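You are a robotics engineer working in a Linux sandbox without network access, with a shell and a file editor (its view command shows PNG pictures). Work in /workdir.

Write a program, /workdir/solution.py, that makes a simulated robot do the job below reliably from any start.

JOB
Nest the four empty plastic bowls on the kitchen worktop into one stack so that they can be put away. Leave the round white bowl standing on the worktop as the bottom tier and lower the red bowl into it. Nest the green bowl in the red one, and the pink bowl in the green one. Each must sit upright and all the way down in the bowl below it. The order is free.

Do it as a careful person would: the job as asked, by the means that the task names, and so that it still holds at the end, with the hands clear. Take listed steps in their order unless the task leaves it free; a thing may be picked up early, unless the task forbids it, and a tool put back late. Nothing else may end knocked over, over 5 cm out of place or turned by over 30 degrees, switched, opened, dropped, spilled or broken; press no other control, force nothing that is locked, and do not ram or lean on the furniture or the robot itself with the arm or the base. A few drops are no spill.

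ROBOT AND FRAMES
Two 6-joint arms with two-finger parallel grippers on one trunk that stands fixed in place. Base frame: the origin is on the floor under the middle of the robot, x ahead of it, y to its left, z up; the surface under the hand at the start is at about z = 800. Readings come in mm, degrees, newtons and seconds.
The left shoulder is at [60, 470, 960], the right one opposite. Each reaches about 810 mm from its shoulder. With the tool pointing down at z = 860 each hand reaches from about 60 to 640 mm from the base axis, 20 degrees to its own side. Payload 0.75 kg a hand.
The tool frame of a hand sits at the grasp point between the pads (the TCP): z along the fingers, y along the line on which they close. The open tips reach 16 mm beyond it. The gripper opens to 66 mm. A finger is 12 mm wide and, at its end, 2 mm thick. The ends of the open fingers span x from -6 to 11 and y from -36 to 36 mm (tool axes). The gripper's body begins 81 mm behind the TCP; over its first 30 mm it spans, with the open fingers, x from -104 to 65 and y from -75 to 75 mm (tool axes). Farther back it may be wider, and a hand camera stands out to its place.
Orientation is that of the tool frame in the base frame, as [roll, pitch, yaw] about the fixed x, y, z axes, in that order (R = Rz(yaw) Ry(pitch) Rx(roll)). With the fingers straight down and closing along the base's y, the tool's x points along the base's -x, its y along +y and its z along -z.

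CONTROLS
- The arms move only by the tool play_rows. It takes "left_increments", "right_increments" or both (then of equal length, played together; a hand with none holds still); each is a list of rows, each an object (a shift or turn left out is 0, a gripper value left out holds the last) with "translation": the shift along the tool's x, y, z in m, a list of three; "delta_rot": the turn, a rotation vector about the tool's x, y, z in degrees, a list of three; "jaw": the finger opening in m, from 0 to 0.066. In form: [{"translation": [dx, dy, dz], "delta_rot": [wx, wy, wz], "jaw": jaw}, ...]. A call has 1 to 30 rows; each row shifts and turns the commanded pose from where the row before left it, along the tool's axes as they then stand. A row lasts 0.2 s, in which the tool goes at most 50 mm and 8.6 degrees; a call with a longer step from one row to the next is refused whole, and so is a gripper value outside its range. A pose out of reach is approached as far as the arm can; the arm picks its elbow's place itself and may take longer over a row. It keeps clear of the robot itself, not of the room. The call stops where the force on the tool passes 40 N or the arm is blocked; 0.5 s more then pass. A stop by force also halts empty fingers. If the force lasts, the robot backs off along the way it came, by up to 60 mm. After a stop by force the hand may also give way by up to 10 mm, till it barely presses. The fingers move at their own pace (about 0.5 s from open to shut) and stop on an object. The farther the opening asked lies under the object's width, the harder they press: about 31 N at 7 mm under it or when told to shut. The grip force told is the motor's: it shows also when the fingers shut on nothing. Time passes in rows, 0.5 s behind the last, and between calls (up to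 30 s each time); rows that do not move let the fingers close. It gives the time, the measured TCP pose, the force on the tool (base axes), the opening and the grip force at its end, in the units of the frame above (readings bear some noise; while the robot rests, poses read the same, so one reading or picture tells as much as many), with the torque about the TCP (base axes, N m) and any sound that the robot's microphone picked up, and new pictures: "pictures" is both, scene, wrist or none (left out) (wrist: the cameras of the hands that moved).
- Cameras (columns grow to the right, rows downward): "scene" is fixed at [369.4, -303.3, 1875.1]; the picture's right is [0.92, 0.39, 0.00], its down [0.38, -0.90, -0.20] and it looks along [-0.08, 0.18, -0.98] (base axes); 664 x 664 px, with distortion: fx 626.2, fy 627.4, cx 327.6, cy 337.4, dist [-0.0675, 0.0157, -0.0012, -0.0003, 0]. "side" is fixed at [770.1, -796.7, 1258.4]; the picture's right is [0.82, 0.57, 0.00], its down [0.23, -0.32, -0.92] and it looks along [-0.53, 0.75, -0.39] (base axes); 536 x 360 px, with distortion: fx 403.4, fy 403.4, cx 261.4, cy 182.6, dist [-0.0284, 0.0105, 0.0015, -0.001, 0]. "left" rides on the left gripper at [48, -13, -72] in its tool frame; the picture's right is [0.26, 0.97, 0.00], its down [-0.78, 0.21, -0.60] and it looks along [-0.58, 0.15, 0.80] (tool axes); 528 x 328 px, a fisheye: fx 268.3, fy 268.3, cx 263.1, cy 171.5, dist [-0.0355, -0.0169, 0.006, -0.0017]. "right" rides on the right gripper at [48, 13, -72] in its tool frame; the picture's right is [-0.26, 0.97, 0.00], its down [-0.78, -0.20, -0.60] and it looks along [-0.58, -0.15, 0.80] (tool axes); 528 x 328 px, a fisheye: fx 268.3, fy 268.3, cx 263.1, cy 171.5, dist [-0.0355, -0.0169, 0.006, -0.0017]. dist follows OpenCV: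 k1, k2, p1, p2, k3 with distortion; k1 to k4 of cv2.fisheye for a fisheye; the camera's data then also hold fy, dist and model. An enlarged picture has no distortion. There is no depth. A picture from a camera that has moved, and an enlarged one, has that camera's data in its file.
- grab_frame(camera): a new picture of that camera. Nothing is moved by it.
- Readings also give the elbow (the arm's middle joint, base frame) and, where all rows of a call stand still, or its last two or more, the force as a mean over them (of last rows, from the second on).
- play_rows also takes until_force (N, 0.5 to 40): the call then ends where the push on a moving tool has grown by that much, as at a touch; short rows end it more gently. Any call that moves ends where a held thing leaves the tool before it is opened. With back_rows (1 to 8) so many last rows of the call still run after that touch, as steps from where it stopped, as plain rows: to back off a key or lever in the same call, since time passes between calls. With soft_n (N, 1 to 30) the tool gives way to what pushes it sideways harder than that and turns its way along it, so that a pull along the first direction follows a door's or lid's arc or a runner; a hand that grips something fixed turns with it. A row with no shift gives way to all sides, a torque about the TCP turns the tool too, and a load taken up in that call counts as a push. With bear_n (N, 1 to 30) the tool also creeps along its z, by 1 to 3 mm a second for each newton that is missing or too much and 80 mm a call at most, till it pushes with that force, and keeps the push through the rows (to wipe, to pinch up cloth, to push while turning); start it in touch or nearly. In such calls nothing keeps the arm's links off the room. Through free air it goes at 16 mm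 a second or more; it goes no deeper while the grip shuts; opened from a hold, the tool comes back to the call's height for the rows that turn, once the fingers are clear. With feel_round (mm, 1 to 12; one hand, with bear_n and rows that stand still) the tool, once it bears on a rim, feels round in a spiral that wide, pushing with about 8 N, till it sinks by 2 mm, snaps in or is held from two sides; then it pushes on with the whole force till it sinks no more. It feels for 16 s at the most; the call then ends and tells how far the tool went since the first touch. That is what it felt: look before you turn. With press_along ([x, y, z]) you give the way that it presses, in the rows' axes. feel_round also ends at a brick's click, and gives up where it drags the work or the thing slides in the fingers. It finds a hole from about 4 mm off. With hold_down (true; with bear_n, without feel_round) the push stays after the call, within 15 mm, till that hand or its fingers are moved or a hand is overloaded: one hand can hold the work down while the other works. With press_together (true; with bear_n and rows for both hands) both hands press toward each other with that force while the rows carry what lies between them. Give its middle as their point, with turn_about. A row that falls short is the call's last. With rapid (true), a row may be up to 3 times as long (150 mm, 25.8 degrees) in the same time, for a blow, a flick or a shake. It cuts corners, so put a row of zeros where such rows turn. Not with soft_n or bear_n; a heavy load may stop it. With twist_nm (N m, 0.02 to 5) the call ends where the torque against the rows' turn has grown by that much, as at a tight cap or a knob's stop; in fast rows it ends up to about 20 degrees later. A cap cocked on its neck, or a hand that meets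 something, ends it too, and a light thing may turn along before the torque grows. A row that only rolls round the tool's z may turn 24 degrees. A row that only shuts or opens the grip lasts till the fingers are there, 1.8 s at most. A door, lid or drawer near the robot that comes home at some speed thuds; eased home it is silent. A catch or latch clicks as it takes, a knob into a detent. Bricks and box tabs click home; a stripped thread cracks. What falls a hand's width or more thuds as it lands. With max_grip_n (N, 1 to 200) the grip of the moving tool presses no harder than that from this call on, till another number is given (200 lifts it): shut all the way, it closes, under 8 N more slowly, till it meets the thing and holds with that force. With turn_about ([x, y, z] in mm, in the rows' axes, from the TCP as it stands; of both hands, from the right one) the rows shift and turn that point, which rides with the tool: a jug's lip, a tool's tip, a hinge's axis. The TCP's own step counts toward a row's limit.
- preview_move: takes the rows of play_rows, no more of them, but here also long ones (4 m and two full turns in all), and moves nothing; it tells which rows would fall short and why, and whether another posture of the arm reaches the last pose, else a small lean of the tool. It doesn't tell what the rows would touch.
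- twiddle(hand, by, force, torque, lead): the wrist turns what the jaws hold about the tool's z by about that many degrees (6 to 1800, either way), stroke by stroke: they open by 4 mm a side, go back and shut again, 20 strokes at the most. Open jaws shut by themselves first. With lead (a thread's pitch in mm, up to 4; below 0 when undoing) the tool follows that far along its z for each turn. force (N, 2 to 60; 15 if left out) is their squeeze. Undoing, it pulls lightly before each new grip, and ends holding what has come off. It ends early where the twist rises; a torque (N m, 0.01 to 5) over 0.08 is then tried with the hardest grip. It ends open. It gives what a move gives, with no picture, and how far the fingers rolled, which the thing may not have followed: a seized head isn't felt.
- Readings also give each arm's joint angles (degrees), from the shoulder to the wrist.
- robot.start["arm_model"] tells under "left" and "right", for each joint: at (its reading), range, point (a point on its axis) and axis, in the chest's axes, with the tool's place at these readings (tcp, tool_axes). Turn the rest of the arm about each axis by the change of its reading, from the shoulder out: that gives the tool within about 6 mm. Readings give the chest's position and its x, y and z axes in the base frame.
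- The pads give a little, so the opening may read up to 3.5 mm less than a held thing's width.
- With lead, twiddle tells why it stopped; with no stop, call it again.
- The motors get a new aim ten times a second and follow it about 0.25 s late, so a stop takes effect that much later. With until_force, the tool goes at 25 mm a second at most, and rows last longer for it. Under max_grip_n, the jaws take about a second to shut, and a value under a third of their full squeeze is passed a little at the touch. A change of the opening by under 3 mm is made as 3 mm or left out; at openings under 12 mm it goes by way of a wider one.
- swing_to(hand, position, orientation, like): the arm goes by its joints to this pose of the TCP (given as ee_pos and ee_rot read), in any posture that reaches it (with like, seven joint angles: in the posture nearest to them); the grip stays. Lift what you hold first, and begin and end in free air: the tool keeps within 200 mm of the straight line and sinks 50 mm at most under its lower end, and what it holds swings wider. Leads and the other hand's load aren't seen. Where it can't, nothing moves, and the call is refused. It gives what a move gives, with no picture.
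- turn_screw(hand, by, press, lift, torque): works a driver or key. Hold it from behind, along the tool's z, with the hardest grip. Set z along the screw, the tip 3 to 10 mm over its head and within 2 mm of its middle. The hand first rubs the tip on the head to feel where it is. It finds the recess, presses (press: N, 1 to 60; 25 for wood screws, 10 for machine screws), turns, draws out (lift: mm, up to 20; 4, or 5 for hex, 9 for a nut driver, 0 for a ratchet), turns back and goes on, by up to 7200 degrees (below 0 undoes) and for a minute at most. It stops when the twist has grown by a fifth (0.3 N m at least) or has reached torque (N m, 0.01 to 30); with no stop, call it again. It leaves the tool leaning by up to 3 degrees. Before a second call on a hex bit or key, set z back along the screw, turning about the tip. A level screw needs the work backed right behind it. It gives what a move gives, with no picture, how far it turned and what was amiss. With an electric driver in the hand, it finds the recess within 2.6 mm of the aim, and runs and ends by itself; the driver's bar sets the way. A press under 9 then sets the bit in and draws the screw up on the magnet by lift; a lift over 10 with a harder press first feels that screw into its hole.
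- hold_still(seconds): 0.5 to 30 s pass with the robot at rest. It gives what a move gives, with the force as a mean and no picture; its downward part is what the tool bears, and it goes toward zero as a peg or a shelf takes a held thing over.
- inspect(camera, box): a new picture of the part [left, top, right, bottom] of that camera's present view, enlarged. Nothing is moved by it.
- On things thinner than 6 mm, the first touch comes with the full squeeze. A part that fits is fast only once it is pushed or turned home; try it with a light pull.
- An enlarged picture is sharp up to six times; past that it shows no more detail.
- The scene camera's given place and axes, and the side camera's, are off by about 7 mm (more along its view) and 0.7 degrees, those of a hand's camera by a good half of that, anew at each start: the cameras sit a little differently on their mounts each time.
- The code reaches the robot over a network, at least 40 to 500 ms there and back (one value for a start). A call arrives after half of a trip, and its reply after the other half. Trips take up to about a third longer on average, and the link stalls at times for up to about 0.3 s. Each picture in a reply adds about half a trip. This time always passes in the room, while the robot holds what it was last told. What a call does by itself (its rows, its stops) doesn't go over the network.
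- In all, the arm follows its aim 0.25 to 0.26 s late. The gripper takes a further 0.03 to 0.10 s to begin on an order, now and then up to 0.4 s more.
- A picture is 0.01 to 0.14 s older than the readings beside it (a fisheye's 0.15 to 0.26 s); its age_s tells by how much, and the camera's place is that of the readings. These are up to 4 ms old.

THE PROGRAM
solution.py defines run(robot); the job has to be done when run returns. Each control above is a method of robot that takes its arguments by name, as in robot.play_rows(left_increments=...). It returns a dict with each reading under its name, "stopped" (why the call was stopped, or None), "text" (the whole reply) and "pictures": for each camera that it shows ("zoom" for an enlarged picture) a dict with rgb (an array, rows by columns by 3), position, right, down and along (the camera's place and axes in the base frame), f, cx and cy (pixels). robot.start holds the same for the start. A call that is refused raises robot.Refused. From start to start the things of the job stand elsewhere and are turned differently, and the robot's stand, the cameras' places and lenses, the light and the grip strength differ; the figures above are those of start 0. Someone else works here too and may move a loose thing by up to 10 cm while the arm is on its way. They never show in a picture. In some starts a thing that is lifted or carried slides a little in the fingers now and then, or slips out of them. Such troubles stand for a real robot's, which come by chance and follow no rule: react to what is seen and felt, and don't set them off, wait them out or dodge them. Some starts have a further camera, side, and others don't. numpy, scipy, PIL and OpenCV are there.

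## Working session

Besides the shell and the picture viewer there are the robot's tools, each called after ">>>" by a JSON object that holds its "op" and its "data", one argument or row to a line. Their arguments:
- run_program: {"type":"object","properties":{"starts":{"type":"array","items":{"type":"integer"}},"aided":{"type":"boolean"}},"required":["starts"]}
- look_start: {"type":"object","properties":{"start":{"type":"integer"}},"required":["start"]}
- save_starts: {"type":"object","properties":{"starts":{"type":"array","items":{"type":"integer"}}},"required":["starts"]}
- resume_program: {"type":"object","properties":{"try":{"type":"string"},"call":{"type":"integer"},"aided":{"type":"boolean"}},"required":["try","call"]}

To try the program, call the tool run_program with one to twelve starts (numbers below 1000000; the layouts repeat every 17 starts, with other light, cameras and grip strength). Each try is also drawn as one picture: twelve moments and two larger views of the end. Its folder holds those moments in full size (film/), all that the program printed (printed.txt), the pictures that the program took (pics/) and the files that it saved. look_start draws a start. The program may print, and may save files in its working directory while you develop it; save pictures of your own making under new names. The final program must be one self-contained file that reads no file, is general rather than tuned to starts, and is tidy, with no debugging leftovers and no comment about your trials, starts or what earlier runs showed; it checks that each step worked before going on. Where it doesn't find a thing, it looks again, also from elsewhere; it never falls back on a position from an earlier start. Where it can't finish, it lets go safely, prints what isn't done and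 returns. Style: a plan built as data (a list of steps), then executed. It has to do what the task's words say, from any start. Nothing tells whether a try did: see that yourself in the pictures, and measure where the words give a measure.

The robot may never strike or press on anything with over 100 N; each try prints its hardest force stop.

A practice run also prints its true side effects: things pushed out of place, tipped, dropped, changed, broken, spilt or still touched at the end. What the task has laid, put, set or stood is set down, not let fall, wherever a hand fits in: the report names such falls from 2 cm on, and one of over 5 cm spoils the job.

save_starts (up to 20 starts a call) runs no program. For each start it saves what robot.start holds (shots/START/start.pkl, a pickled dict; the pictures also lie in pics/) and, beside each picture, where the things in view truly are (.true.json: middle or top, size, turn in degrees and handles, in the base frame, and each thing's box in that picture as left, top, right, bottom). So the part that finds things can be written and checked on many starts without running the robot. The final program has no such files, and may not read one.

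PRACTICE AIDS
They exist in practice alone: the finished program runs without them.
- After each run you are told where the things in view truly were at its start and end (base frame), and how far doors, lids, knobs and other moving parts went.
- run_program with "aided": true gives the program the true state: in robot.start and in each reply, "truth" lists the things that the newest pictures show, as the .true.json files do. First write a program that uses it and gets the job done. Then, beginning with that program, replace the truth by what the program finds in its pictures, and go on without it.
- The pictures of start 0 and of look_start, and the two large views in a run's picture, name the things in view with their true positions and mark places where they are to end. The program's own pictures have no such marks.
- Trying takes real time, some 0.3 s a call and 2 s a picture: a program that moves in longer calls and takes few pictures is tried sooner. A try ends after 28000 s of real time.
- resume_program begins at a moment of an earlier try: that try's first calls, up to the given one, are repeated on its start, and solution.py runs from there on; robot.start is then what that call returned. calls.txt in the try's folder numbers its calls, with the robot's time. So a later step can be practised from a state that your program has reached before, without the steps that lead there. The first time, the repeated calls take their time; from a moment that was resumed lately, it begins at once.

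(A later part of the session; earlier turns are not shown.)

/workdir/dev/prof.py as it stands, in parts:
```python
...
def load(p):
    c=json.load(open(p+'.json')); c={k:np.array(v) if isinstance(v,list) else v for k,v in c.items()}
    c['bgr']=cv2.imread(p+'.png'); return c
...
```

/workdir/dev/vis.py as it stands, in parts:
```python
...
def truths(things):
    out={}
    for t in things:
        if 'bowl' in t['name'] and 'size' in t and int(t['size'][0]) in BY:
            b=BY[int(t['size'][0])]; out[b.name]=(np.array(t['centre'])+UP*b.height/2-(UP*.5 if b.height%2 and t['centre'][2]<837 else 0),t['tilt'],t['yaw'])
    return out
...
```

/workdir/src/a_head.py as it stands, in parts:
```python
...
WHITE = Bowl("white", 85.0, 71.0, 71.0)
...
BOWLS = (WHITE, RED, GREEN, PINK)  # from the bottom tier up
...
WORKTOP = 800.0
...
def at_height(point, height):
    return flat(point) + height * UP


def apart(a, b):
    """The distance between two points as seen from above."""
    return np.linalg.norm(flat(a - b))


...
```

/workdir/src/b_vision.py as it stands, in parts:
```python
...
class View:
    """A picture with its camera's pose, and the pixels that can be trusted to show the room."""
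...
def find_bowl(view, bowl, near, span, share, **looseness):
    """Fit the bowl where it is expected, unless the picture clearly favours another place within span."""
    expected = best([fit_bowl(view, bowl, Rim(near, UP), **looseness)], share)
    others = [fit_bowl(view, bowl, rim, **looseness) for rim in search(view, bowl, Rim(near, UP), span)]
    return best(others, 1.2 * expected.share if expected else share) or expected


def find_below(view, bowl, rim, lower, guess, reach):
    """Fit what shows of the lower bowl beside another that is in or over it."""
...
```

```bash
cd /workdir && cat src/c_hand.py && cat src/d_job.py
```

```text
# ---------------------------------------------------------------- moving

OPEN = 66.0
TIP = 16.0  # from the TCP to the fingertips
PADS_X = 3.0  # the pads' centre line in the tool frame
WRIST_SPARE = 14.0  # the wrist stays this far inside the arm's full stretch
STRETCHED = 62.0  # with less bend in the elbow, the joints' friction alone can read as 40 N


class Setback(Exception):
    """A step did not go as planned; the job is looked at afresh."""


def backed(pose, distance):
    return Pose(pose.at - distance * pose.axes[:, 2], pose.axes)


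def swung(pose, pivot, rotvec):
    rotation = turn(rotvec)
    return Pose(pivot + rotation @ (pose.at - pivot), rotation @ pose.axes)


class Hand:
    """One arm with its gripper and camera. Its poses are the readings, corrected by what the camera has seen."""

    def __init__(self, robot, side):
        self.robot, self.side = robot, side
        self.reading = start = robot.start
        joints = np.array(start["arm_model"][side]["point"])
        self.shoulder = start["chest position"] + joints[1] @ np.array(start["chest axes"])
        self.stretch = np.linalg.norm(joints[3] - joints[1]) + np.linalg.norm(joints[5] - joints[3])
        self.length = np.linalg.norm(start["arm_model"][side]["tcp"] - joints[5])
        self.inward = 1.0 if side == "left" else -1.0  # the side of the tool's y that the camera sees best
        self.slack = np.zeros(2)  # how far the aims of shoulder and elbow lead these joints
        self.skew = np.eye(3)  # the true tool axes in the read ones
        self.levelled = False
        self.bias = np.zeros(3)  # a place as this hand reads it, less the same as the overhead camera does
        self.bowl = self.grip = None  # what it holds, and that bowl's rim in the tool frame
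        tool, camera = self.pose, View(start["pictures"][side]).pose
        self.stated_mount = self.mount = Pose((camera.at - tool.at) @ tool.axes, tool.axes.T @ camera.axes)
        self.backdrop = start["pictures"][side]["rgb"] if self.opening > OPEN - 1 else 0

    @property
    def pose(self):
        axes = Rotation.from_euler("xyz", self.reading[self.side + "_ee_rot"], degrees=True).as_matrix()
        return Pose(np.array(self.reading[self.side + "_ee_pos"], float), axes @ self.skew)

    @property
    def opening(self):
        return self.reading[self.side + "_width"]

    @property
    def pinching(self):
        return 1.0 < self.opening < 7.0

    @property
    def held(self):
        """The rim of the bowl in the fingers."""
        tool = self.pose
        return Rim(tool.at + tool.axes @ self.grip.at, tool.axes @ self.grip.normal)

    # geometry

    def bearing(self, point):
        x, y, _ = point - self.shoulder
        return np.degrees(np.arctan2(y, x))

    def heading(self, point, aside=0.0):
        """Level axes whose x points from the shoulder toward the point, or so many degrees aside."""
        return turn(UP * (self.bearing(point) + aside))

    def distance(self, point):
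        return apart(point, self.shoulder)

    def wrist(self, pose):
        return pose.at - self.length * (pose.axes @ self.skew.T)[:, 2]

    def pitches(self, pose):
        """The upper arm's angle over the level, and the forearm's over the upper arm, with the tool at this pose."""
        arm = self.wrist(pose) - self.shoulder
        half = np.degrees(np.arccos(min(np.linalg.norm(arm) / self.stretch, 1.0)))
        return np.array([90 - angle(arm, UP) + half, -2 * half])

    def within_reach(self, pose, pivot):
        """The pose, leant outward about the pivot as far as the arm needs to get there."""
        for lean in range(25):
            leant = swung(pose, pivot, -lean * self.heading(pivot)[:, 1])
            if np.linalg.norm(self.wrist(leant) - self.shoulder) < self.stretch - WRIST_SPARE:
                break
        return leant

    def pinch_pose(self, bowl, rim, depth, aside=0.0):
        """The pose with the fingertips this deep on the bowl's wall, on the side toward the shoulder."""
        outward = unit(np.cross(self.heading(rim.at, aside)[:, 1], rim.normal))
        slope = np.radians(WALL_SLOPE)
        z = outward * np.sin(slope) - rim.normal * np.cos(slope)
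        y = (outward * np.cos(slope) + rim.normal * np.sin(slope)) * self.inward
        x = np.cross(y, z)
        return Pose(rim.at - outward * PINCH_RADIUS * bowl.radius + z * (depth - TIP) - x * PADS_X,
                    np.column_stack([x, y, z]))

    def grip_axes(self):
        """The held bowl's axes in the tool frame: x from the pads across the bowl, z up out of it."""
        normal = self.grip.normal
        along = unit(np.cross(normal, [0, self.inward, 0]))
        return np.column_stack([np.cross(along, normal), along, normal])

    def twist(self):
        """By how many degrees the fingers have turned the held bowl as they shut."""
        x, y, _ = (self.grip.at - [PADS_X, 0, 0]) @ self.grip_axes()
        return np.degrees(np.arctan2(y, x))

    def corner(self):
        """How many degrees round from the pads the held bowl's wall has a corner between two flats."""
        straddling = self.opening > 2.7
        return np.clip(1.4 * self.twist(), -FLAT / 2, FLAT / 2) if straddling else FLAT / 2

    def carrying(self, at, aside=0.0):
        """The tool pose that holds the bowl level at this place."""
        axes = self.heading(at, aside) @ self.grip_axes().T
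        return self.within_reach(Pose(at - axes @ self.grip.at, axes), at)

    # motion

    def path(self, goal, pace, arc):
        """Poses up to the goal, about pace mm apart and closer at both ends; an arc goes round the shoulder."""
        start = self.pose
        lean = self.heading(start.at).T @ start.axes
        swing = turn_between(lean, self.heading(goal.at).T @ goal.axes)
        count = int(1.25 * max(np.linalg.norm(goal.at - start.at) / pace, np.linalg.norm(swing) / 5)) + 1
        even = np.linspace(0, 1, count + 1)[1:]
        for share in even - 0.5 * np.sin(2 * np.pi * even) / (2 * np.pi):
            at = start.at + share * (goal.at - start.at)
            if arc:
                wanted = self.distance(start.at) + share * (self.distance(goal.at) - self.distance(start.at))
                at = at + self.heading(at)[:, 0] * (wanted - self.distance(at))
            yield Pose(at, self.heading(at) @ lean @ turn(swing * share))

    def aims(self, poses):
        """The poses, each led by what shoulder and elbow need to break free of their friction where they reverse."""
        before, pitches = self.slack, self.pitches(self.pose)
        for pose in poses:
            last, pitches = pitches, self.pitches(pose)
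            most = np.array([self.distance(pose.at) / 520, 0.4])
            self.slack = np.clip(self.slack + 8 * (pitches - last), -most, most)
            heading = self.heading(self.wrist(pose))
            lift = -heading[:, 1]
            elbow = self.shoulder + turn(lift * pitches[0]) @ heading[:, 0] * self.stretch / 2
            lead = self.slack - before
            yield swung(swung(pose, elbow, lift * lead[1]), self.shoulder, lift * lead[0])

    def rows(self, aims):
        at, axes = self.pose.at, self.pose.axes @ self.skew.T
        for aim in aims:
            shift, twist = aim.at - at, turn_between(axes, aim.axes @ self.skew.T)
            parts = int(max(np.linalg.norm(shift) / 48, np.linalg.norm(twist) / 8.2)) + 1
            for _ in range(parts):
                yield {"translation": (shift @ axes / parts / 1000).tolist(), "delta_rot": (twist / parts).tolist()}
                at, axes = at + shift / parts, axes @ turn(twist / parts)

    def play(self, rows):
        """Play the rows. Returns False if the friction of the stretched arm has tripped the force stop."""
        for first in range(0, len(rows), 30):
            self.reading = self.robot.play_rows(**{self.side + "_increments": rows[first:first + 30]})
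            stopped = self.reading["stopped"]
            if stopped:
                self.slack = np.zeros(2)
                if "force" in stopped and -self.pitches(self.pose)[1] < STRETCHED:
                    return False
                raise Setback(f"the {self.side} hand was {stopped}")
        return True

    def move(self, goal, pace=30.0, arc=False, jaw=None, within=np.inf):
        """Go to the pose, and make up for the joints' give until the TCP is within so many mm of it."""
        corrections = 3
        for _ in range(10):
            rows = [*self.rows(self.aims(self.path(goal, pace, arc))), {}]
            if jaw is not None:
                rows[0]["jaw"] = jaw / 1000
            if self.play(rows):
                trace('moved', self, goal)
                if not corrections or np.linalg.norm(goal.at - self.pose.at) < within:
                    return
                corrections, pace = corrections - 1, 8.0
        raise Setback(f"the {self.side} hand is held up")

    def set_jaw(self, opening):
        self.play([{"jaw": opening / 1000}])

    def back_out(self, distance):
        """Draw the fingers back along their own line."""
        tool = self.pose
        self.move(self.within_reach(backed(tool, distance), tool.at), pace=12)

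    def hover(self, bearing, distance, height):
        at = at_height(self.shoulder, height) + turn(UP * -bearing * self.inward)[:, 0] * distance
        goal = self.pinch_pose(RED, Rim(at, UP), TIP)
        if np.linalg.norm(goal.at - self.pose.at) > 30 or self.opening < OPEN - 1:
            self.move(goal, arc=True, jaw=OPEN)

    def park(self):
        """Draw the hand back over the robot's own deck, out of the overhead camera's way."""
        self.hover(55, 330, WORKTOP + 230)

    # sight

    def look(self):
        """A view from the hand's camera, with the fingers left out."""
        picture = self.robot.grab_frame(camera=self.side)["pictures"][self.side]
        if not self.levelled and self.opening > OPEN - 1:
            # The brightest of several pictures shows the dark fingers against a light ground.
            self.backdrop = np.maximum(self.backdrop, picture["rgb"])
            error = mount_error(View(dict(picture, rgb=self.backdrop), self.stated_mount), self.opening)
            self.mount = Pose(self.stated_mount.at + error, self.stated_mount.axes)
        trace('picture', self, picture)
        tool = self.pose
        view = View(picture, Pose(tool.at + tool.axes @ self.mount.at, tool.axes @ self.mount.axes))
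        for piece in finger_body(self.opening):
            view.hide(tool.at + piece @ tool.axes.T, 3)
        return view

    def level_by(self, rim):
        """Take this upright bowl's normal for the true vertical. Returns its rim as corrected by that."""
        tool = self.pose
        axis = np.cross(rim.normal, UP)
        correction = turn(axis / max(np.linalg.norm(axis), 1e-9) * angle(rim.normal, UP))
        self.skew = self.skew @ tool.axes.T @ correction @ tool.axes
        self.levelled = True
        return Rim(tool.at + correction @ (rim.at - tool.at), UP)

    def measure_grip(self, view):
        """Find how the bowl lies in the fingers. Returns whether it was seen there."""
        tool = self.pose
        pads = Pose(tool.at + PADS_X * tool.axes[:, 0], tool.axes)
        guesses = [tool.axes @ turn([0, 0, twist]) for twist in (0, -14, 14)]
        fit = best([fit_bowl(view, self.bowl, Rim(tool.at + axes @ self.grip.at, axes @ self.grip.normal), 10,
                             reach=20, pinch=pads) for axes in guesses], 0.15)
        trace('held', self.bowl, fit, hand=self, depth=fit and TIP - (pinch_point(pads, fit) - pads.at) @ tool.axes[:, 2])
        if fit:
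            self.grip = Rim((fit.at - tool.at) @ tool.axes, fit.normal @ tool.axes)
        return bool(fit) and self.pinching


# ---------------------------------------------------------------- the job

GRIP_DEPTH = 28.0  # of the fingertips, from the rim down the wall
HOVER = 110.0  # the hand looks at a bowl from this far back along the fingers
HEADROOM = 26.0  # between a carried bowl and the rims that it passes over
TIP_FLOOR = 64.0  # in the stack, the fingertips go little lower than this over the worktop
LAST_WAY = 20.0  # at most so much of its way into the stack a bowl slides down the opening fingers
REACH = 712.0  # from the shoulder to a bowl that the hand still holds level with ease
LEANING = 25.0  # a bowl can be picked up this much farther away
SIDES = (0, 15, -15, 30, -30, 45, -45)  # where a wall can be pinched, from the side toward the shoulder
RESEATS = 2
ROUNDS = 12

Step = namedtuple("Step", "action hand bowl spot", defaults=[None])


class OutOfSight(Setback):
    """A bowl was not found from any lookout."""


def seat_in(white, bowl):
    """Where the bowl's rim comes to lie in a stack whose white rim is here."""
    return white + UP * (bowl.seat - WHITE.height)


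class Job:
    def __init__(self, robot):
        self.robot = robot
        self.hands = [Hand(robot, side) for side in HANDS]
        self.places = {}  # of the white bowl and the loose ones, as the overhead camera has them
        self.top = WHITE  # the uppermost bowl in the stack
        self.seated = {WHITE: True}  # for the nested bowls that were checked: whether they sit as they should
        self.reseats = Counter()
        self.corners = 0.0  # the bearing of the corners of the bowls in the stack
        self.row = {}  # where the bowls stood at first: along there the worktop is known to be sound

    # finding things

    def overhead(self):
        return View(self.robot.grab_frame(camera="scene")["pictures"]["scene"])

    def lookouts(self):
        """Views of the worktop, each with the hand that took it: from overhead first, then from the hands."""
        yield self.overhead(), None
        for hand in self.hands:
            for bearing in (60, 35, 10, -15):
                hand.hover(bearing, 500, WORKTOP + 200)
                yield hand.look(), hand
            hand.park()
            yield self.overhead(), None

    def survey(self):
        """Find the stack and the bowls that are not yet in it."""
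        places, top = {}, None
        for view, hand in self.lookouts():
            near, span = (hand.pose.at, 330) if hand else (np.array([450.0, 0, 0]), 650)
            bias = hand.bias if hand else 0
            looseness = dict(lean=6, rise=15, reach=14) if hand else dict(lean=1, rise=2, reach=6)
            for bowl in reversed(BOWLS):
                if bowl is top:
                    break
                if bowl in places:
                    continue
                fit = find_bowl(view, bowl, at_height(near, WORKTOP + bowl.height), span, 0.5, **looseness)
                trace('found', hand and hand.side, bowl.name, fit and (fit.at, round(fit.share, 2)))
                if not fit:
                    continue
                white = fit if bowl is WHITE else find_below(
                    view, bowl, fit, WHITE, at_height(fit.at, WORKTOP + WHITE.height), looseness["reach"])
< truncated lines 313-330 >
...      view = self.overhead()
        view.hide(outline(view, hand.bowl, Rim(hand.held.at - hand.bias, UP))[0], 2)
        fit = find_bowl(view, self.top, seat_in(self.places[WHITE], self.top), 150, 0.25, lean=1, rise=2, reach=6)
        trace('refind', fit)
        if not fit:
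            raise Setback("the stack is not in sight")
        self.places[WHITE] = at_height(fit.at, WORKTOP + WHITE.height)

    def sight(self, hand, bowl, expected, upright):
        """The bowl's rim as the hand's camera sees it. An upright bowl also shows the hand the true vertical."""
        fit = find_bowl(hand.look(), bowl, expected, 140, 0.35, lean=3 if hand.levelled and upright else 8)
        trace('sight', bowl, fit, hand=hand)
        if not fit:
            raise Setback(f"the {hand.side} hand does not see the {bowl.name} bowl")
        if abs(fit.at[2] - expected[2]) > 35 or angle(fit.normal, UP) > 35:
            raise Setback(f"the {bowl.name} bowl does not stand upright on the worktop")
        if upright and angle(fit.normal, UP) < (4 if hand.levelled else 12):
            return hand.level_by(fit)
        return Rim(fit.at, fit.normal)

    def stack_under(self, view, hand, white, reach):
        """Where the white rim is under the held bowl; where it fades into a light ground, the top bowl tells it."""
        for lower in (WHITE, self.top):
            guess = seat_in(white, lower)
            fit = find_below(view, hand.bowl, hand.held, lower, guess, reach)
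            trace('base', lower, fit, hand=hand, held=(hand.bowl, hand.held))
            if fit:
                return white + fit.at - guess
        return None

    def view_stack(self, hand, bowl, aside):
        """Look at the stack from above. Returns the rim of its top bowl and the place of the white one."""
        seat = seat_in(self.places[WHITE] + hand.bias, bowl)
        pose = hand.pinch_pose(bowl, Rim(seat, UP), TIP, aside)
        hand.move(hand.within_reach(backed(pose, HOVER), pose.at), arc=True, jaw=OPEN)
        view = hand.look()
        fit = find_bowl(view, bowl, seat, 140, 0.35, lean=10)
        white = fit and find_below(view, bowl, fit, WHITE, fit.at + UP * (WHITE.height - bowl.seat), 14)
        if not white:
            trace('after', bowl, fit, hand=hand)
            return None
        # The white wall takes on the colour of the bowl beside it, so the edge nearest the seat is preferred.
        close = fit_bowl(view, bowl, Rim(seat_in(white.at, bowl), UP), lean=4, rise=8, reach=5)
        fit = best([close], 0.85 * fit.share) or fit
        trace('after', bowl, fit, hand=hand)
        trace('after', WHITE, white, hand=hand, held=(bowl, Rim(fit.at, fit.normal)))
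        self.places[WHITE] = at_height(white.at - hand.bias, WORKTOP + WHITE.height)
        return Rim(fit.at, fit.normal), white.at

    # planning

    def room(self, point, bowl, gone=()):
        """How far the point is from the nearest bowl other than this one."""
        return min(apart(point, at) - other.radius
                   for other, at in self.places.items() if other is not bowl and other not in gone)

    def free_spots(self, bowl, gone=()):
        """Places along the row of bowls where this one can stand clear of the others."""
        xs, ys, _ = np.transpose(list(self.row.values()))
        spots = [np.array([xs.min(), y, WORKTOP + bowl.height]) for y in np.arange(ys.min(), ys.max() + 4, 4.0)]
        return [spot for spot in spots if self.room(spot, bowl, gone) > bowl.radius + 22]

    def route(self, bowl):
        """The steps that bring a loose bowl into the stack: by one hand, or passed on by way of the worktop."""
        at, stack = self.places[bowl], self.places[WHITE]

        def strain(hand, start, end):
            return max(hand.distance(start) - LEANING, hand.distance(end))

        hand = min(self.hands, key=lambda hand: strain(hand, at, stack))
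        direct = strain(hand, at, stack)
        giver, taker = (min(self.hands, key=lambda hand: hand.distance(end)) for end in (at, stack))
        spots = self.free_spots(bowl, gone=BOWLS[1:BOWLS.index(bowl)])
        relays = [max(strain(giver, at, spot), strain(taker, spot, stack)) for spot in spots]
        steps = []
        if direct > REACH and min(relays, default=direct) < direct - 20:
            hand = taker
            steps = [Step(self.pick, giver, bowl), Step(self.set_down, giver, bowl, spots[np.argmin(relays)])]
        return steps + [Step(self.pick, hand, bowl), Step(self.nest, hand, bowl), Step(self.check, hand, bowl)]

    def plan(self):
        """The steps that are still to do."""
        hand = min(self.hands, key=lambda hand: hand.distance(self.places[WHITE]))
        steps = []
        if self.top not in self.seated:
            steps = [Step(self.check, hand, self.top)]
        elif not self.seated[self.top] and self.reseats[self.top] < RESEATS:
            steps = [Step(action, hand, self.top) for action in (self.loosen, self.nest, self.check)]
        for bowl in BOWLS[BOWLS.index(self.top) + 1:]:
            steps += self.route(bowl)
        return steps

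    # parts of steps

    def grasp(self, hand, bowl, rim, pose):
        """Shut the fingers on the wall at this pose, lift the bowl a little and see that it has come along."""
        trace('before shut', (pose.at - hand.pose.at) @ pose.axes)
        if np.linalg.norm(pose.at - hand.pose.at) > 3:
            hand.move(hand.within_reach(pose, pose.at), pace=8, within=2)
        hand.set_jaw(0)
        trace('shut', hand.opening)
        if not hand.pinching:
            raise Setback(f"the fingers missed the wall of the {bowl.name} bowl")
        hand.bowl, hand.grip = bowl, Rim((rim.at - pose.at) @ pose.axes, rim.normal @ pose.axes)
        tool = hand.pose
        hand.move(hand.within_reach(Pose(tool.at + 22 * UP, tool.axes), tool.at), pace=12)
        if not hand.measure_grip(hand.look()):
            raise Setback(f"the {bowl.name} bowl is not in the hand")

    def carry(self, hand, to, aside=0.0):
        """Take the held bowl to above this place, high enough to pass over the others."""
        height = WORKTOP + hand.bias[2] + WHITE.height + HEADROOM + hand.bowl.height
        if hand.held.at[2] < height - 10:
            hand.move(hand.carrying(at_height(hand.held.at, height)), pace=20, within=8)
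            trace('lifted')
        hand.move(hand.carrying(at_height(to, height), aside), pace=25, within=6)

    def let_go(self, hand, opening):
        trace('release')
        hand.set_jaw(opening)
        hand.bowl = None
        trace('opened')
        tool = hand.pose
        hand.back_out(48)
        trace('out', (hand.pose.at - tool.at) @ tool.axes)

    # the steps

    def pick(self, hand, bowl):
        """Pinch a loose bowl's wall and lift it, looking on the way down and starting anew if it has been moved."""
        listed = self.places[bowl]
        rim, stage = Rim(listed + hand.bias, UP), 0

        def finger_room(aside):
            at = self.places[bowl]
            return min(self.room(at - hand.heading(at, aside)[:, 0] * (bowl.radius + 35), bowl), 34)

        for attempt in range(12):
            aside = max(SIDES, key=finger_room)
            pose = hand.pinch_pose(bowl, rim, GRIP_DEPTH, aside)
            goal = hand.within_reach(backed(pose, (HOVER + 12, GRIP_DEPTH + 29, 0)[stage]), pose.at)
            if stage:
                hand.move(goal, pace=15, jaw=32, within=3)
            else:
                hand.move(goal, arc=True, jaw=OPEN)
            expected, rim = rim, self.sight(hand, bowl, rim.at, True)
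            if apart(rim.at, expected.at) > (45, 18, 10)[stage]:
                trace('JUMP', apart(rim.at, expected.at))
                if stage:
                    hand.back_out(60)
                self.places[bowl], stage = at_height(rim.at - hand.bias, listed[2]), 0
            elif stage < 2:
                stage += 1
            else:
                break
        else:
            raise Setback(f"the {bowl.name} bowl does not stay where it is")
        if attempt == 2:
            hand.bias = rim.at - listed
        trace('side', aside)
        self.grasp(hand, bowl, rim, hand.pinch_pose(bowl, rim, GRIP_DEPTH, aside))

    def loosen(self, hand, bowl):
        """Lift a badly seated bowl a little, by the part of its wall that stands highest out of the stack."""
        self.reseats[bowl] += 1
        seen = self.view_stack(hand, bowl, 0)
        if not seen:
            raise Setback(f"the {bowl.name} bowl is not in the stack")
        rim, white = seen
        aside = max(SIDES, key=lambda aside: hand.heading(rim.at, aside)[:, 0] @ rim.normal - abs(aside) / 2000)
        free_wall = hand.pinch_pose(bowl, rim, TIP, aside).at[2] - white[2]
        depth = np.clip(free_wall, 8, TIP)
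        trace('free', free_wall, aside)
        if free_wall < 0:
            raise Setback(f"the wall of the {bowl.name} bowl cannot be reached")
        pose = hand.pinch_pose(bowl, rim, depth, aside)
        hand.move(hand.within_reach(backed(pose, depth + 20), pose.at), pace=15, jaw=16, within=3)
        fit = best([fit_bowl(hand.look(), bowl, rim, lean=3, rise=5, reach=10)], 0.3)
        trace('sight', bowl, fit, hand=hand)
        if not fit:
            raise Setback(f"the {hand.side} hand does not see the {bowl.name} bowl")
        self.grasp(hand, bowl, fit, hand.pinch_pose(bowl, fit, depth, aside))
        self.top = BOWLS[BOWLS.index(bowl) - 1]
        self.corners = hand.bearing(fit.at) + aside + hand.corner() - hand.twist() + FLAT / 2

    def nest(self, hand, bowl):
        """Lower the held bowl into the stack, looking on the way down and starting anew if that has been moved."""
        white, origin, aside = self.places[WHITE] + hand.bias, hand.held.at, 0.0
        stage = 0 if bowl in self.places else 1
        for _ in range(12):
            corner = hand.bearing(white) + hand.corner() + aside
            if self.top is WHITE:
                self.corners = corner
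            aside += (self.corners - corner + FLAT / 2) % FLAT - FLAT / 2
            trace('aside', aside, hand.corner())
            if stage:
                seat = seat_in(white, bowl)
                tips = backed(hand.carrying(seat, aside), -TIP).at[2] - (white[2] - WHITE.height)
                gap = np.clip(TIP_FLOOR - tips, 4, LAST_WAY) + (18 if stage == 1 else 0)
                hand.move(hand.carrying(seat + UP * gap, aside), pace=10, within=3)
            else:
                self.carry(hand, white, aside)
            view = hand.look()
            if stage < 2 and not hand.measure_grip(view):
                raise Setback(f"the {bowl.name} bowl is no longer in the hand")
            seen = self.stack_under(view, hand, white, 14 if stage else 30)
            if seen is None:
                self.carry(hand, origin)
                self.refind_stack(hand)
                white, stage = self.places[WHITE] + hand.bias, 0
                continue
            moved, white = apart(seen, white), seen
            self.places[WHITE] = at_height(white - hand.bias, WORKTOP + WHITE.height)
            if moved > (20, 10, 7)[stage]:
                trace('JUMP', moved)
                stage = 0
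            elif stage < 2:
                stage += 1
            else:
                break
        else:
            raise Setback("the stack does not stay where it is")
        trace('gap', gap, hand.held.at - seat_in(white, bowl))
        self.let_go(hand, WHITE.radius - bowl.radius)
        self.top = bowl
        self.places.pop(bowl, None)
        self.seated.pop(bowl, None)

    def set_down(self, hand, bowl, spot):
        self.carry(hand, spot + hand.bias)
        for gap in (25, 1):
            hand.measure_grip(hand.look())
            hand.move(hand.carrying(spot + hand.bias + UP * gap), pace=10, within=3)
        self.let_go(hand, 30)
        self.places[bowl] = spot
        hand.park()

    def check(self, hand, bowl):
        """See that the bowl sits upright and all the way down. A fault counts if a second view shows it too."""
        for aside in (0, 25 * hand.inward):
            seen = self.view_stack(hand, bowl, aside)
            if seen:
                rim, white = seen
                proud = rim.at[2] - seat_in(white, bowl)[2]
                self.seated[bowl] = angle(rim.normal, UP) < 6 and proud < (5 if bowl is RED else 3)
                trace('verdict', bool(self.seated[bowl]), round(proud, 1), round(angle(rim.normal, UP), 1))
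                if self.seated[bowl]:
                    break
        hand.park()
        if not self.seated.get(bowl):
            raise Setback(f"the {bowl.name} bowl does not sit upright and all the way down in the stack")

    # the whole

    def free_hands(self):
        """Put down what is held, and draw both hands back."""
        for hand in self.hands:
            if hand.bowl and hand.pinching:
                spots = self.free_spots(hand.bowl) or [self.row[hand.bowl]]
                spot = min(spots, key=lambda spot: apart(spot, hand.held.at) + hand.distance(spot))
                self.set_down(hand, hand.bowl, spot)
            hand.bowl = None
            if hand.pose.at[2] < WORKTOP + 140:
                hand.set_jaw(max(hand.opening, 12))
                hand.back_out(70)
            hand.park()
            if not hand.levelled:
                hand.look()  # over the deck the fingers' outline shows well, and with it the camera's place

    def work(self):
        """Survey, plan and execute until nothing is left to do, afresh after each setback."""
        searches = 0
        for _ in range(ROUNDS):
            try:
                self.free_hands()
                self.survey()
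                steps = self.plan()
                if not steps:
                    return
                for action, hand, bowl, spot in steps:
                    trace('STEP', action.__name__, hand.side, bowl.name, spot)
                    action(hand, bowl) if spot is None else action(hand, bowl, spot)
            except (Setback, self.robot.Refused) as setback:
                trace('SETBACK', setback)
                print(f"Setback: {setback}")
                searches = searches + 1 if isinstance(setback, OutOfSight) else 0
                if searches == 2:
                    break
        for _ in range(3):
            try:
                return self.free_hands()
            except (Setback, self.robot.Refused) as setback:
                print(f"Setback: {setback}")

    def report(self):
        nested = BOWLS[:BOWLS.index(self.top) + 1]
        faults = [f"the {bowl.name} bowl is not in the stack" for bowl in BOWLS if bowl not in nested]
        faults += [f"the {bowl.name} bowl was not seen to sit upright and all the way down"
                   for bowl in nested if not self.seated.get(bowl)]
        print("Not done: " + "; ".join(faults) if faults else "The four bowls are nested.")


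def run(robot):
    job = Job(robot)
    job.work()
    job.report()
```

```bash
cd /workdir && cat dev/tail.py && cat dev/faults.py && cat dev/summ.py && ls dev && ls runs 2>/dev/null | head -30
```

```text
# ---- development only
import pickle, traceback
np.set_printoptions(precision=1, suppress=True, linewidth=220)
_BY = {150: 'red', 170: 'white', 140: 'green', 144: 'pink'}
_H = {b.name: b.height for b in BOWLS}
_S = {'truth': {}, 'log': [], 'n': 0, 'clock': 0}
class _Spy:
    def __init__(s, r): s.r = r; s.start = r.start; s.Refused = r.Refused; _see(r.start)
    def __getattr__(s, name):
        def call(**kw):
            r = getattr(s.r, name)(**kw); _S['n'] += 1; _see(r)
            if r.get('stopped'): _p('   STOPPED', _S['n'], r['stopped'])
            for k in r:
                if 'sound' in k or 'heard' in k or 'short' in k: _p('   NOTE', _S['n'], k, r[k])
            return r
        return call
def _see(r):
    _S['clock'] = r.get('clock', _S['clock'])
    for t in r.get('truth', []):
        if 'bowl' in t['name'] and int(t.get('size', [0])[0]) in _BY:
            n = _BY[int(t['size'][0])]
            _S['truth'][n] = (np.array(t['centre']) + UP * (_H[n] / 2 - .25), t['tilt'], t['yaw'])
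ROUNDS = 6
_F = open('trace.txt', 'w')
def _p(*a): print(*a, file=_F, flush=True)
def trace(tag, *a, hand=None, **kw):
    if tag == 'picture':
        a[0].picture = a[1]; return
    if tag == 'moved':
        h, g = a; r = h.reading; H = h.heading(g.at)
        _p(f"      mv {_S['n']} {h.side[0]} miss {(h.pose.at - g.at) @ H} q3 {r[h.side + '_joint angles'][3]} F {np.array(r[h.side + '_ft_force']) @ H} w {h.opening}"); return
    T = dict(_S['truth']); out = f"[{_S['n']:3d} {_S['clock']:5.1f}] {tag:8s}"
    if hand is not None and len(a) > 1 and isinstance(a[0], Bowl):
        b, f = a[:2]
        out += f" {hand.side[0]} {b.name:5s}"
        if f is None: out += ' None'
        else:
            t = hand.pose
            out += f" sh {f.share:.2f}/{f.seen:.2f} at {f.at} n {np.degrees(f.normal[:2])}"
            if b.name in T: out += f" err {f.at - T[b.name][0]} tilt {T[b.name][1]}"
            if 'depth' in kw: out += f" depth {kw['depth']:.1f} tool {(f.at - t.at) @ t.axes} {np.degrees(f.normal @ t.axes)[:2]} w {hand.opening}"
            if 'held' in kw:
                hb, hr = kw['held']; out += f" rel {hr.at - f.at}"
                if hb.name in T and b.name in T: out += f" true {T[hb.name][0] - T[b.name][0]}"
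        ok, enc = cv2.imencode('.png', hand.picture['rgb'])
        _S['log'].append(dict(tag=tag, n=_S['n'], side=hand.side, bowl=b.name, fit=f and tuple(f), tool=tuple(hand.pose), mount=tuple(hand.mount), stated=tuple(hand.stated_mount),
                              skew=hand.skew, opening=hand.opening, picture=dict(hand.picture, rgb=enc), truth=T, q=hand.reading[hand.side + '_joint angles'],
                              held=kw.get('held') and (kw['held'][0].name, tuple(kw['held'][1]))))
    else:
        out += ' ' + ' '.join(str(x) for x in a)
        if tag in ('release', 'opened', 'out', 'survey', 'SETBACK', 'shut', 'lifted', 'JUMP') and T:
            if tag != 'survey' and _S.get('robot'): _S['robot'].grab_frame(camera='scene') if _S.get('peek') else 0
            T = _S['truth']
            out += ' | ' + ' '.join(f"{k[0]}{v[0].round().astype(int)}t{v[1]}y{v[2]:.0f}" for k, v in T.items())
    _p(out)
_run = run
def run(robot):
    _S['robot'] = spy = _Spy(robot)
    try:
        _run(spy)
    except Exception:
        print(traceback.format_exc())
    finally:
        pickle.dump(_S['log'], open('log.pkl', 'wb'))

# forced faults
_nest, _check = Job.nest, Job.check
_done = set()
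def _k(job): return int(abs(job.robot.start['right_ee_pos'][0]) * 10)
def nest(self, hand, bowl):
    if bowl is PINK and 'p' not in _done:
        _done.add('p'); self.corners += 16
    if bowl is (RED, GREEN, PINK)[_k(self) % 3] and 's' not in _done:
        _done.add('s'); a = _k(self) * 2.1; d = 95 * np.array([-abs(np.cos(a)) * 0.5, np.sin(a), 0])
        self.places[WHITE] = self.places[WHITE] + d; trace('FAKE', d)
    _nest(self, hand, bowl)
Job.nest = nest
import sys,glob,re
for d in sorted(glob.glob(f'/workdir/runs/{sys.argv[1]}_start*'),key=lambda d:int(d.split('start')[1])):
    L=open(d+'/trace.txt').read().split('\n'); out=[]; cur=''
    for l in L:
        m=re.search(r'\] held +(.) (\w+) .*depth ([-0-9.]+).* w ([0-9.]+)',l)
        if 'STEP     pick' in l: cur+=' |'+l.split()[-2][0]+l.split()[-3][0].upper()
        elif 'STEP     loosen' in l: cur+=' |LOOSEN'
        elif m: cur+=f' {float(m[3]):.0f}'+('c' if float(m[4])>2.7 else '')
        elif 'verdict' in l: cur+=' =>'+','.join(l.split()[-3:])[0:1]+' '+','.join(l.split()[-2:])
        elif 'STOPPED' in l: cur+=' STOP('+l.split('): ')[-1][:22]+')'
        elif 'JUMP' in l: cur+=' J'
        elif 'SETBACK' in l: cur+=' SB'
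        elif 'refind' in l: cur+=' refind'
    print(d.split('start')[1].rjust(4),cur[:400])
after_eval.py
base0.py
base_eval.py
build.sh
col.py
corn.py
exp_fric.py
faults.py
fing0.py
fing1.py
fit_eval.py
fric_an.py
fric_an2.py
hues.py
last_dev_solution.py
mont.py
prof.py
prof2.py
rel.py
show.py
src_009
src_011
summ.py
t_mount.py
t_scene.py
t_wrist.py
tail.py
vis.py
002_start0
003_start0
006_start0
007_start0
007_start1
007_start2
007_start3
007_start4
007_start5
008_start0
008_start2
008_start21
008_start3
008_start39
008_start57
009_start0
009_start10
009_start12
009_start13
009_start2
009_start3
009_start39
009_start4
009_start6
009_start7
009_start8
009_start9
010_start8
011_start1
011_start11
```

```bash
cd /workdir && sed -n 60,105p src/d_job.py; cat dev/t_scene.py; cat dev/after_eval.py; cat dev/show.py; ls runs | tail -30; nproc
```

```text
                if bowl is top:
                    break
                if bowl in places:
                    continue
                fit = find_bowl(view, bowl, at_height(near, WORKTOP + bowl.height), span, 0.5, **looseness)
                trace('found', hand and hand.side, bowl.name, fit and (fit.at, round(fit.share, 2)))
                if not fit:
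                    continue
                white = fit if bowl is WHITE else find_below(
                    view, bowl, fit, WHITE, at_height(fit.at, WORKTOP + WHITE.height), looseness["reach"])
                if white and white.share > 0.3 and apart(white.at, fit.at) < 30:
                    places[WHITE], top = at_height(white.at - bias, WORKTOP + WHITE.height), bowl
                    break
                places[bowl] = at_height(fit.at - bias, WORKTOP + bowl.height)
            missing = [bowl for bowl in BOWLS[BOWLS.index(top or self.top):] if bowl not in places and bowl is not top]
            if top and not missing:
                break
        else:
            raise OutOfSight("not in sight: " + ", ".join(f"the {bowl.name} bowl" for bowl in missing or [WHITE]))
        for hand in self.hands:
            hand.park()
        self.places, self.top = places, top
        self.row = {**places, **self.row}
        trace('survey', self.top.name)

    def refind_stack(self, hand):
        """Look from overhead for a stack that is no longer where it was."""
        view = self.overhead()
        view.hide(outline(view, hand.bowl, Rim(hand.held.at - hand.bias, UP))[0], 2)
        fit = find_bowl(view, self.top, seat_in(self.places[WHITE], self.top), 150, 0.25, lean=1, rise=2, reach=6)
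        trace('refind', fit)
        if not fit:
            raise Setback("the stack is not in sight")
        self.places[WHITE] = at_height(fit.at, WORKTOP + WHITE.height)

    def sight(self, hand, bowl, expected, upright):
        """The bowl's rim as the hand's camera sees it. An upright bowl also shows the hand the true vertical."""
        fit = find_bowl(hand.look(), bowl, expected, 140, 0.35, lean=3 if hand.levelled and upright else 8)
        trace('sight', bowl, fit, hand=hand)
        if not fit:
            raise Setback(f"the {hand.side} hand does not see the {bowl.name} bowl")
        if abs(fit.at[2] - expected[2]) > 35 or angle(fit.normal, UP) > 35:
            raise Setback(f"the {bowl.name} bowl does not stand upright on the worktop")
        if upright and angle(fit.normal, UP) < (4 if hand.levelled else 12):
            return hand.level_by(fit)
        return Rim(fit.at, fit.normal)
exec(open('/workdir/dev/vis.py').read())
rows=[];bad=[]
for i in range(57):
    s=pickle.load(open(f'shots/{i}/start.pkl','rb')); v=View(s['pictures']['scene'])
    T=truths(json.load(open(f'shots/{i}/pics/000_scene.true.json'))['things'])
    line=f'{i:2d} '
    for b in BOWLS:
        t0=time.time()
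        pl=search(v,b,Rim(np.array([450,0,WORKTOP+b.height]),UP),650,4)
        fs=[fit_bowl(v,b,p,1,2,reach=6) for p in pl]; fs=[f for f in fs if f]
        e=[np.linalg.norm((f.at-T[b.name][0])[:2]) for f in fs]
        good=[f for f,x in zip(fs,e) if x<45]; other=[f for f,x in zip(fs,e) if x>=45]
        line+=f"| {b.name[0]} "+(f"{good[0].share:.2f} {good[0].at-T[b.name][0]}" if good else 'MISS')
        if other:
            o=max(other,key=lambda f:f.share)
            if o.share>.35: line+=f" o{o.share:.2f}{o.at[:2].round().astype(int)}"
    print(line)
print(time.time()-t0)
exec(open('/workdir/dev/base_eval.py').read().split('def one')[0])
def one(f):
    out=[]; rng=np.random.default_rng(1)
    for e in pickle.load(open(f,'rb')):
        if e['tag']!='after' or e['bowl']=='white': continue
        b=NB[e['bowl']]; T=e['truth']; v=view_of(e)
        if b.name not in T or 'white' not in T: continue
        seat=(e['fit'][0] if e['fit'] else T[b.name][0])*[1,1,0]+UP*(800+b.seat)+rng.normal(size=3)*[3,3,2]
        a=find_bowl(v,b,seat,140,0.35,lean=10)
        if not a: out.append((f,e['n'],b.name,None)); continue
        w=find_below(v,b,a,WHITE,a.at+UP*(71-b.seat),14)
        if not w: out.append((f,e['n'],b.name,None)); continue
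        s=w.at+UP*(b.seat-71)
        c=fit_bowl(v,b,Rim(s,UP),lean=4,rise=8,reach=5)
        tp=T[b.name][0][2]-T['white'][0][2]-(b.seat-71)
        out.append((f,e['n'],b.name,(T[b.name][1],tp,a.share,angle(a.normal,UP),a.at[2]-s[2],apart(a.at,s))+((c.share,angle(c.normal,UP),c.at[2]-s[2],apart(c.at,s)) if c else (0,0,0,0))+(w.share,w.seen)))
    return out
if __name__=='__main__':
    R=sum(Pool(8).map(one,sorted(sum([glob.glob(f'/workdir/runs/{r}_start*/log.pkl') for r in sys.argv[1:]],[]))),[])
    np.set_printoptions(precision=2)
    for name in ('red','green','pink'):
        A=np.array([r[3] for r in R if r[2]==name and r[3] and r[3][0]<2 and r[3][1]<1.6])
        print(name,len(A),'\n mean',A.mean(0),'\n min ',A.min(0),'\n max ',A.max(0))
    for r in R:
        if not r[3] or r[3][0]>=2 or r[3][1]>=1.6 or r[3][3]>3: print(r[0].split('/')[-2],r[1],r[2],r[3] and np.array(r[3]))
import sys
exec(open('/workdir/dev/base_eval.py').read().split('def one')[0])
L=pickle.load(open(f'/workdir/runs/{sys.argv[1]}/log.pkl','rb')); ims=[]
for n in sys.argv[2:]:
    E=[e for e in L if e['n']==int(n)]; v=view_of(E[0])
    ims.append(draw(v,[(NB[e['bowl']],e['fit'] and Fit(*e['fit'])) for e in E],n+' '+E[0]['tag']))
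    ims.append(cv2.cvtColor((v.likeness(NB[E[0]['bowl']])*255).astype(np.uint8),cv2.COLOR_GRAY2BGR))
mont(ims,2)
009_start4
009_start6
009_start7
009_start8
009_start9
010_start8
011_start1
011_start11
011_start12
011_start13
011_start14
011_start2
011_start3
011_start39
011_start4
011_start5
011_start7
011_start8
012_start15
012_start16
012_start18
012_start19
012_start20
012_start22
012_start25
012_start27
012_start30
012_start31
012_start33
012_start38
2
```

```bash
cd /workdir && cat dev/vis.py | head -40; cat dev/base_eval.py | head -30; cat dev/rel.py
```

```text
import pickle, json, sys, time
sys.path.insert(0,'/workdir/dev'); from mont import mont
exec(open('/workdir/src/a_head.py').read()+open('/workdir/src/b_vision.py').read())
np.set_printoptions(precision=1,suppress=True,linewidth=200)
BY={150:RED,170:WHITE,140:GREEN,144:PINK}
def truths(things):
    out={}
    for t in things:
        if 'bowl' in t['name'] and 'size' in t and int(t['size'][0]) in BY:
            b=BY[int(t['size'][0])]; out[b.name]=(np.array(t['centre'])+UP*b.height/2-(UP*.5 if b.height%2 and t['centre'][2]<837 else 0),t['tilt'],t['yaw'])
    return out
def toolpose(r,h): return Pose(np.array(r[h+'_ee_pos'],float),Rotation.from_euler('xyz',r[h+'_ee_rot'],degrees=True).as_matrix())
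def mount_of(r,h):
    t=toolpose(r,h); c=View(r['pictures'][h]).pose
    return Pose((c.at-t.at)@t.axes,t.axes.T@c.axes)
def wrist(r,h,m):
    t=toolpose(r,h); v=View(r['pictures'][h],Pose(t.at+t.axes@m.at,t.axes@m.axes))
    for p in finger_body(r[h+'_width']): v.hide(t.at+p@t.axes.T,3)
    return v
def draw(v,fits,label='',k=1):
    im=((v.rgb**.7)*255*(0.6+0.4*v.clear[...,None])).astype(np.uint8)[:,:,::-1].copy()
    if k!=1: im=cv2.resize(im,None,fx=k,fy=k)
    for b,f in fits:
        if f is None: continue
        P,o,on=outline(v,b,Rim(f.at,f.normal)); q=v.project(P); off,ok=find_edges(v,v.likeness(b),q,o,3)
        for p,a,g in zip(q,off,ok):
            cv2.circle(im,tuple(np.round((p+.5)*k-.5).astype(int)),1,(255,255,0) if g and abs(a)<1.5 else (255,0,255),-1)
    cv2.putText(im,label,(5,20),0,.6,(0,255,255),2)
    return im
import glob, sys
exec(open('/workdir/dev/vis.py').read())
from multiprocessing import Pool
NB={b.name:b for b in BOWLS}
def view_of(e):
    pic=dict(e['picture'],rgb=cv2.imdecode(e['picture']['rgb'],1))
    t=Pose(*e['tool']); m=Pose(*e['mount'])
    v=View(pic,Pose(t.at+t.axes@m.at,t.axes@m.axes))
    for p in finger_body(e['opening']): v.hide(t.at+p@t.axes.T,3)
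    return v
def one(f):
    out=[]
    rng=np.random.default_rng(0)
    for e in pickle.load(open(f,'rb')):
        if e['tag']!='base': continue
        hb=NB[e['held'][0]]; hr=Rim(*e['held'][1]); T=e['truth']
        top=BOWLS[BOWLS.index(hb)-1]
        if hb.name not in T or 'white' not in T: continue
        off=hr.at-T[hb.name][0]
        h=T[hb.name][0][2]-T['white'][0][2]-(hb.seat-71)
        stage=0 if h>55 else 1 if h>24 else 2
        v=view_of(e); v.hide(outline(v,hb,hr)[0],2)
        row=[]
        d=rng.normal(size=3)*([8,8,3] if stage==0 else [2,2,1.5])
        for b in (top,WHITE):
            true=T[b.name][0]+off
            fit=fit_bowl(v,b,Rim(true+d,UP),lean=0.7,rise=4,reach=14 if stage else 30)
            row.append(None if not fit else (fit.share,fit.seen,*(fit.at-true)))
        out.append((f,e['n'],hb.name,stage,row))
    return out
import sys,glob,re
import numpy as np
for r in sys.argv[2:]:
  for d in sorted(glob.glob(f'/workdir/runs/{r}_start*'),key=lambda d:int(d.split('start')[1])):
    L=open(d+'/trace.txt').read().split('\n'); cur=None
    def st(l): return {k:(np.array(list(map(int,p.split()))),int(t),int(y)) for k,p,t,y in re.findall(r'(\w)\[([-\d ]+)\]t(\d+)y(-?\d+)',l)}
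    for i,l in enumerate(L):
        if 'STEP' in l: cur=l.split()[-4:-1]
        m=re.search(r'\] held .*depth ([-0-9.]+).* w ([0-9.]+)',l)
        if m: dep,w=float(m[1]),float(m[2])
        if '] release' in l and cur[0]=='nest' and cur[2]==sys.argv[1] and '|' in l:
            a=st(l); o=st(L[i+1]); e=st([x for x in L[i:] if '] out' in x][0]); k=cur[2][0]; lo={'r':'w','g':'r','p':'g'}[k]
            sh=np.array([60,470 if cur[1]=='left' else -470]); u=a['w'][0][:2]-sh; u=u/np.linalg.norm(u); off=(a[k][0]-a[lo][0])[:2]
            print(d.split('/')[-1].ljust(12),cur[1][0],f'dep {dep:4.0f} w {w} h {a[k][0][2]-{"r":863,"g":864,"p":878}[k]:3d} rad {off@u:4.0f} tan {u[0]*off[1]-u[1]*off[0]:4.0f} t{a[k][1]} mis {(a[k][2]-a[lo][2]+18)%36-18:3d} | open z{o[k][0][2]} t{o[k][1]} lo t{o[lo][1]} | end z{e[k][0][2]} t{e[k][1]} mis {(e[k][2]-e[lo][2]+18)%36-18:3d}')
```

```bash
cd /workdir && cat > dev/t_survey.py <<'EOF'
exec(open('/workdir/dev/vis.py').read())
def trace(*a,**k): pass
exec(open('/workdir/src/c_hand.py').read()+open('/workdir/src/d_job.py').read())
from multiprocessing import Pool
def one(i):
    s=pickle.load(open(f'shots/{i}/start.pkl','rb')); v=View(s['pictures']['scene'])
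    T=truths(json.load(open(f'shots/{i}/pics/000_scene.true.json'))['things'])
    line=f'{i:2d} '
    for b in BOWLS:
        f=find_bowl(v,b,np.array([450,0,WORKTOP+b.height]),650,0.5,lean=1,rise=2,reach=6)
        if f is None: line+=f'| {b.name[0]} MISS '; continue
        e=apart(f.at,T[b.name][0])
        line+=f'| {b.name[0]} {f.share:.2f} e{e:3.0f}{"!!!" if e>40 else ""} '
        if b is not WHITE:
            w=find_below(v,b,f,WHITE,at_height(f.at,WORKTOP+71),6)
            if w: line+=f'(w {w.share:.2f} {apart(w.at,f.at):.0f}) '
    return line
if __name__=='__main__':
    print('\n'.join(Pool(2).map(one,range(57))))
EOF
time python3 dev/t_survey.py
```

```text
 0 | w 0.62 e 11 | r 0.79 e 13 | g 0.92 e 10 | p 0.74 e 10 
 1 | w 0.83 e  3 | r 0.88 e  5 | g 0.86 e  3 | p 0.74 e  3 
 2 | w 1.00 e 24 | r 1.00 e 24 | g 0.99 e 26 | p 0.98 e 29 
 3 | w 1.00 e 12 | r 0.96 e 14 | g 0.98 e 11 | p 1.00 e  9 
 4 | w 1.00 e 18 | r 0.91 e 17 | g 0.96 e 19 | p 0.99 e 22 
 5 | w 0.61 e 30 | r 0.97 e 30 | g 1.00 e 31 | p 0.99 e 32 
 6 | w 0.81 e  9 | r 0.97 e 11 | g 0.98 e  9 | p 0.88 e  9 
 7 | w 0.92 e  8 | r 0.88 e  8 | g 0.82 e  9 | p 0.88 e 10 
 8 | w 0.93 e 17 | r 0.97 e 18 | g 0.93 e 16 | p 0.51 e 17 
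 9 | w 1.00 e 18 | r 1.00 e 20 | g 1.00 e 17 | p 0.97 e 17 
10 | w 1.00 e  8 | r 0.92 e  9 | g 0.94 e  8 | p 0.80 e  7 
11 | w 0.88 e  9 | r 0.87 e 10 | g 0.88 e  9 | p 1.00 e  9 
12 | w 1.00 e  7 | r 0.99 e  7 | g 1.00 e  7 | p 0.95 e  7 
13 | w 0.87 e 13 | r 0.91 e 11 | g 0.84 e 15 | p 0.91 e 20 
14 | w 0.86 e  8 | r 0.86 e  9 | g 0.83 e  9 | p 0.68 e  9 
15 | w 0.59 e  9 | r 0.99 e  8 | g 0.98 e 11 | p 0.92 e 13 
16 | w 0.87 e  7 | r 0.94 e  7 | g 0.98 e  9 | p 0.93 e 11 
17 | w 1.00 e 16 | r MISS | g 0.69 e 16 | p 0.95 e 16 
18 | w 0.82 e 14 | r 0.78 e 17 | g 0.84 e 12 | p 0.70 e 11 
19 | w 0.86 e  6 | r 0.65 e  6 | g 0.79 e  8 | p 0.83 e 10 
20 | w 1.00 e  7 | r 1.00 e  6 | g 1.00 e  7 | p 0.97 e  9 
21 | w 0.84 e 27 | r 0.99 e 29 | g 0.92 e 26 | p 1.00 e 24 
22 | w 1.00 e  5 | r 0.97 e  5 | g 0.98 e  5 | p 0.83 e  7 
23 | w 0.93 e 13 | r 0.97 e 16 | g 0.83 e 13 | p 0.97 e 13 
24 | w 1.00 e 11 | r 0.76 e 11 | g 0.88 e 12 | p 0.98 e 13 
25 | w 1.00 e 16 | r 0.99 e 13 | g 0.90 e 19 | p 0.99 e 22 
26 | w 0.84 e 11 | r 0.91 e 11 | g 0.98 e 11 | p 0.82 e 13 
27 | w 1.00 e  3 | r 0.99 e  2 | g 0.99 e  4 | p 0.97 e  6 
28 | w 0.60 e 17 | r 0.82 e 20 | g 0.83 e 15 | p 0.85 e 15 
29 | w 1.00 e 11 | r 0.93 e  7 | g 0.88 e 14 | p 0.80 e 20 
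30 | w 1.00 e 24 | r 0.93 e 24 | g 0.98 e 24 | p 0.99 e 26 
31 | w 0.86 e 11 | r 0.99 e 10 | g 1.00 e 11 | p 0.83 e 11 
32 | w 0.88 e 24 | r 0.99 e 27 | g 1.00 e 23 | p 1.00 e 22 
33 | w 0.89 e 14 | r 0.98 e 15 | g 0.99 e 14 | p 0.82 e 15 
34 | w 0.88 e  2 | r 0.52 e  3 | g 0.83 e  1 | p 0.97 e  2 
35 | w 0.89 e  2 | r 0.98 e  2 | g 0.90 e  2 | p 1.00 e  2 
36 | w 1.00 e 12 | r 0.98 e 14 | g 0.98 e 11 | p 0.96 e  9 
37 | w 1.00 e 17 | r 0.82 e 19 | g 0.99 e 17 | p 0.99 e 17 
38 | w 1.00 e  2 | r 0.98 e  3 | g 0.79 e  3 | p 0.99 e  3 
39 | w 1.00 e 20 | r 0.73 e 19 | g 0.82 e 20 | p 0.93 e 21 
40 | w 0.64 e 15 | r 0.99 e 14 | g 0.82 e 16 | p 1.00 e 19 
41 | w 0.86 e  9 | r 0.93 e 11 | g 0.88 e  7 | p 0.81 e  5 
42 | w 0.87 e 12 | r 0.97 e 12 | g 0.97 e 12 | p 0.97 e 13 
43 | w 0.93 e 14 | r 0.91 e 15 | g 0.85 e 13 | p 0.97 e 12 
44 | w 0.99 e 10 | r 0.94 e 15 | g 0.93 e  7 | p 0.97 e  3 
45 | w 0.87 e 13 | r 0.63 e 13 | g MISS | p 0.83 e 14 
46 | w 1.00 e  3 | r 0.97 e  5 | g 0.97 e  3 | p 0.84 e  2 
47 | w 0.79 e  8 | r 0.88 e  8 | g 0.90 e  8 | p 0.76 e  8 
48 | w 0.89 e  2 | r 0.86 e  3 | g 0.85 e  2 | p 0.84 e  3 
49 | w 0.91 e  8 | r 0.99 e  7 | g 0.58 e  8 | p 1.00 e  9 
50 | w 0.96 e 22 | r 0.98 e 22 | g 0.96 e 23 | p 0.90 e 25 
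51 | w 0.83 e  6 | r 0.84 e  4 | g 0.77 e  8 | p 0.80 e 10 
52 | w 0.84 e 19 | r 0.75 e 23 | g 0.83 e 15 | p 0.99 e 12 
53 | w 0.84 e 13 | r 0.97 e 15 | g 0.99 e 13 | p 0.90 e 13 
54 | w 1.00 e 10 | r 1.00 e  9 | g 1.00 e 11 | p 0.97 e 12 
55 | w 0.83 e 19 | r 0.90 e 19 | g 0.97 e 20 | p 0.93 e 21 
56 | w 0.97 e  8 | r 0.93 e  7 | g 0.99 e  9 | p 0.98 e 10 
real	0m27.951s
user	0m46.048s
sys	0m1.940s
```

```bash
cd /workdir && python3 -c "
import cv2,numpy as np
a=[cv2.imread(f'shots/{i}/pics/000_scene.png') for i in (17,45)]
cv2.imwrite('pics/m.png',np.hstack(a))"
```

```text
(no output)
```

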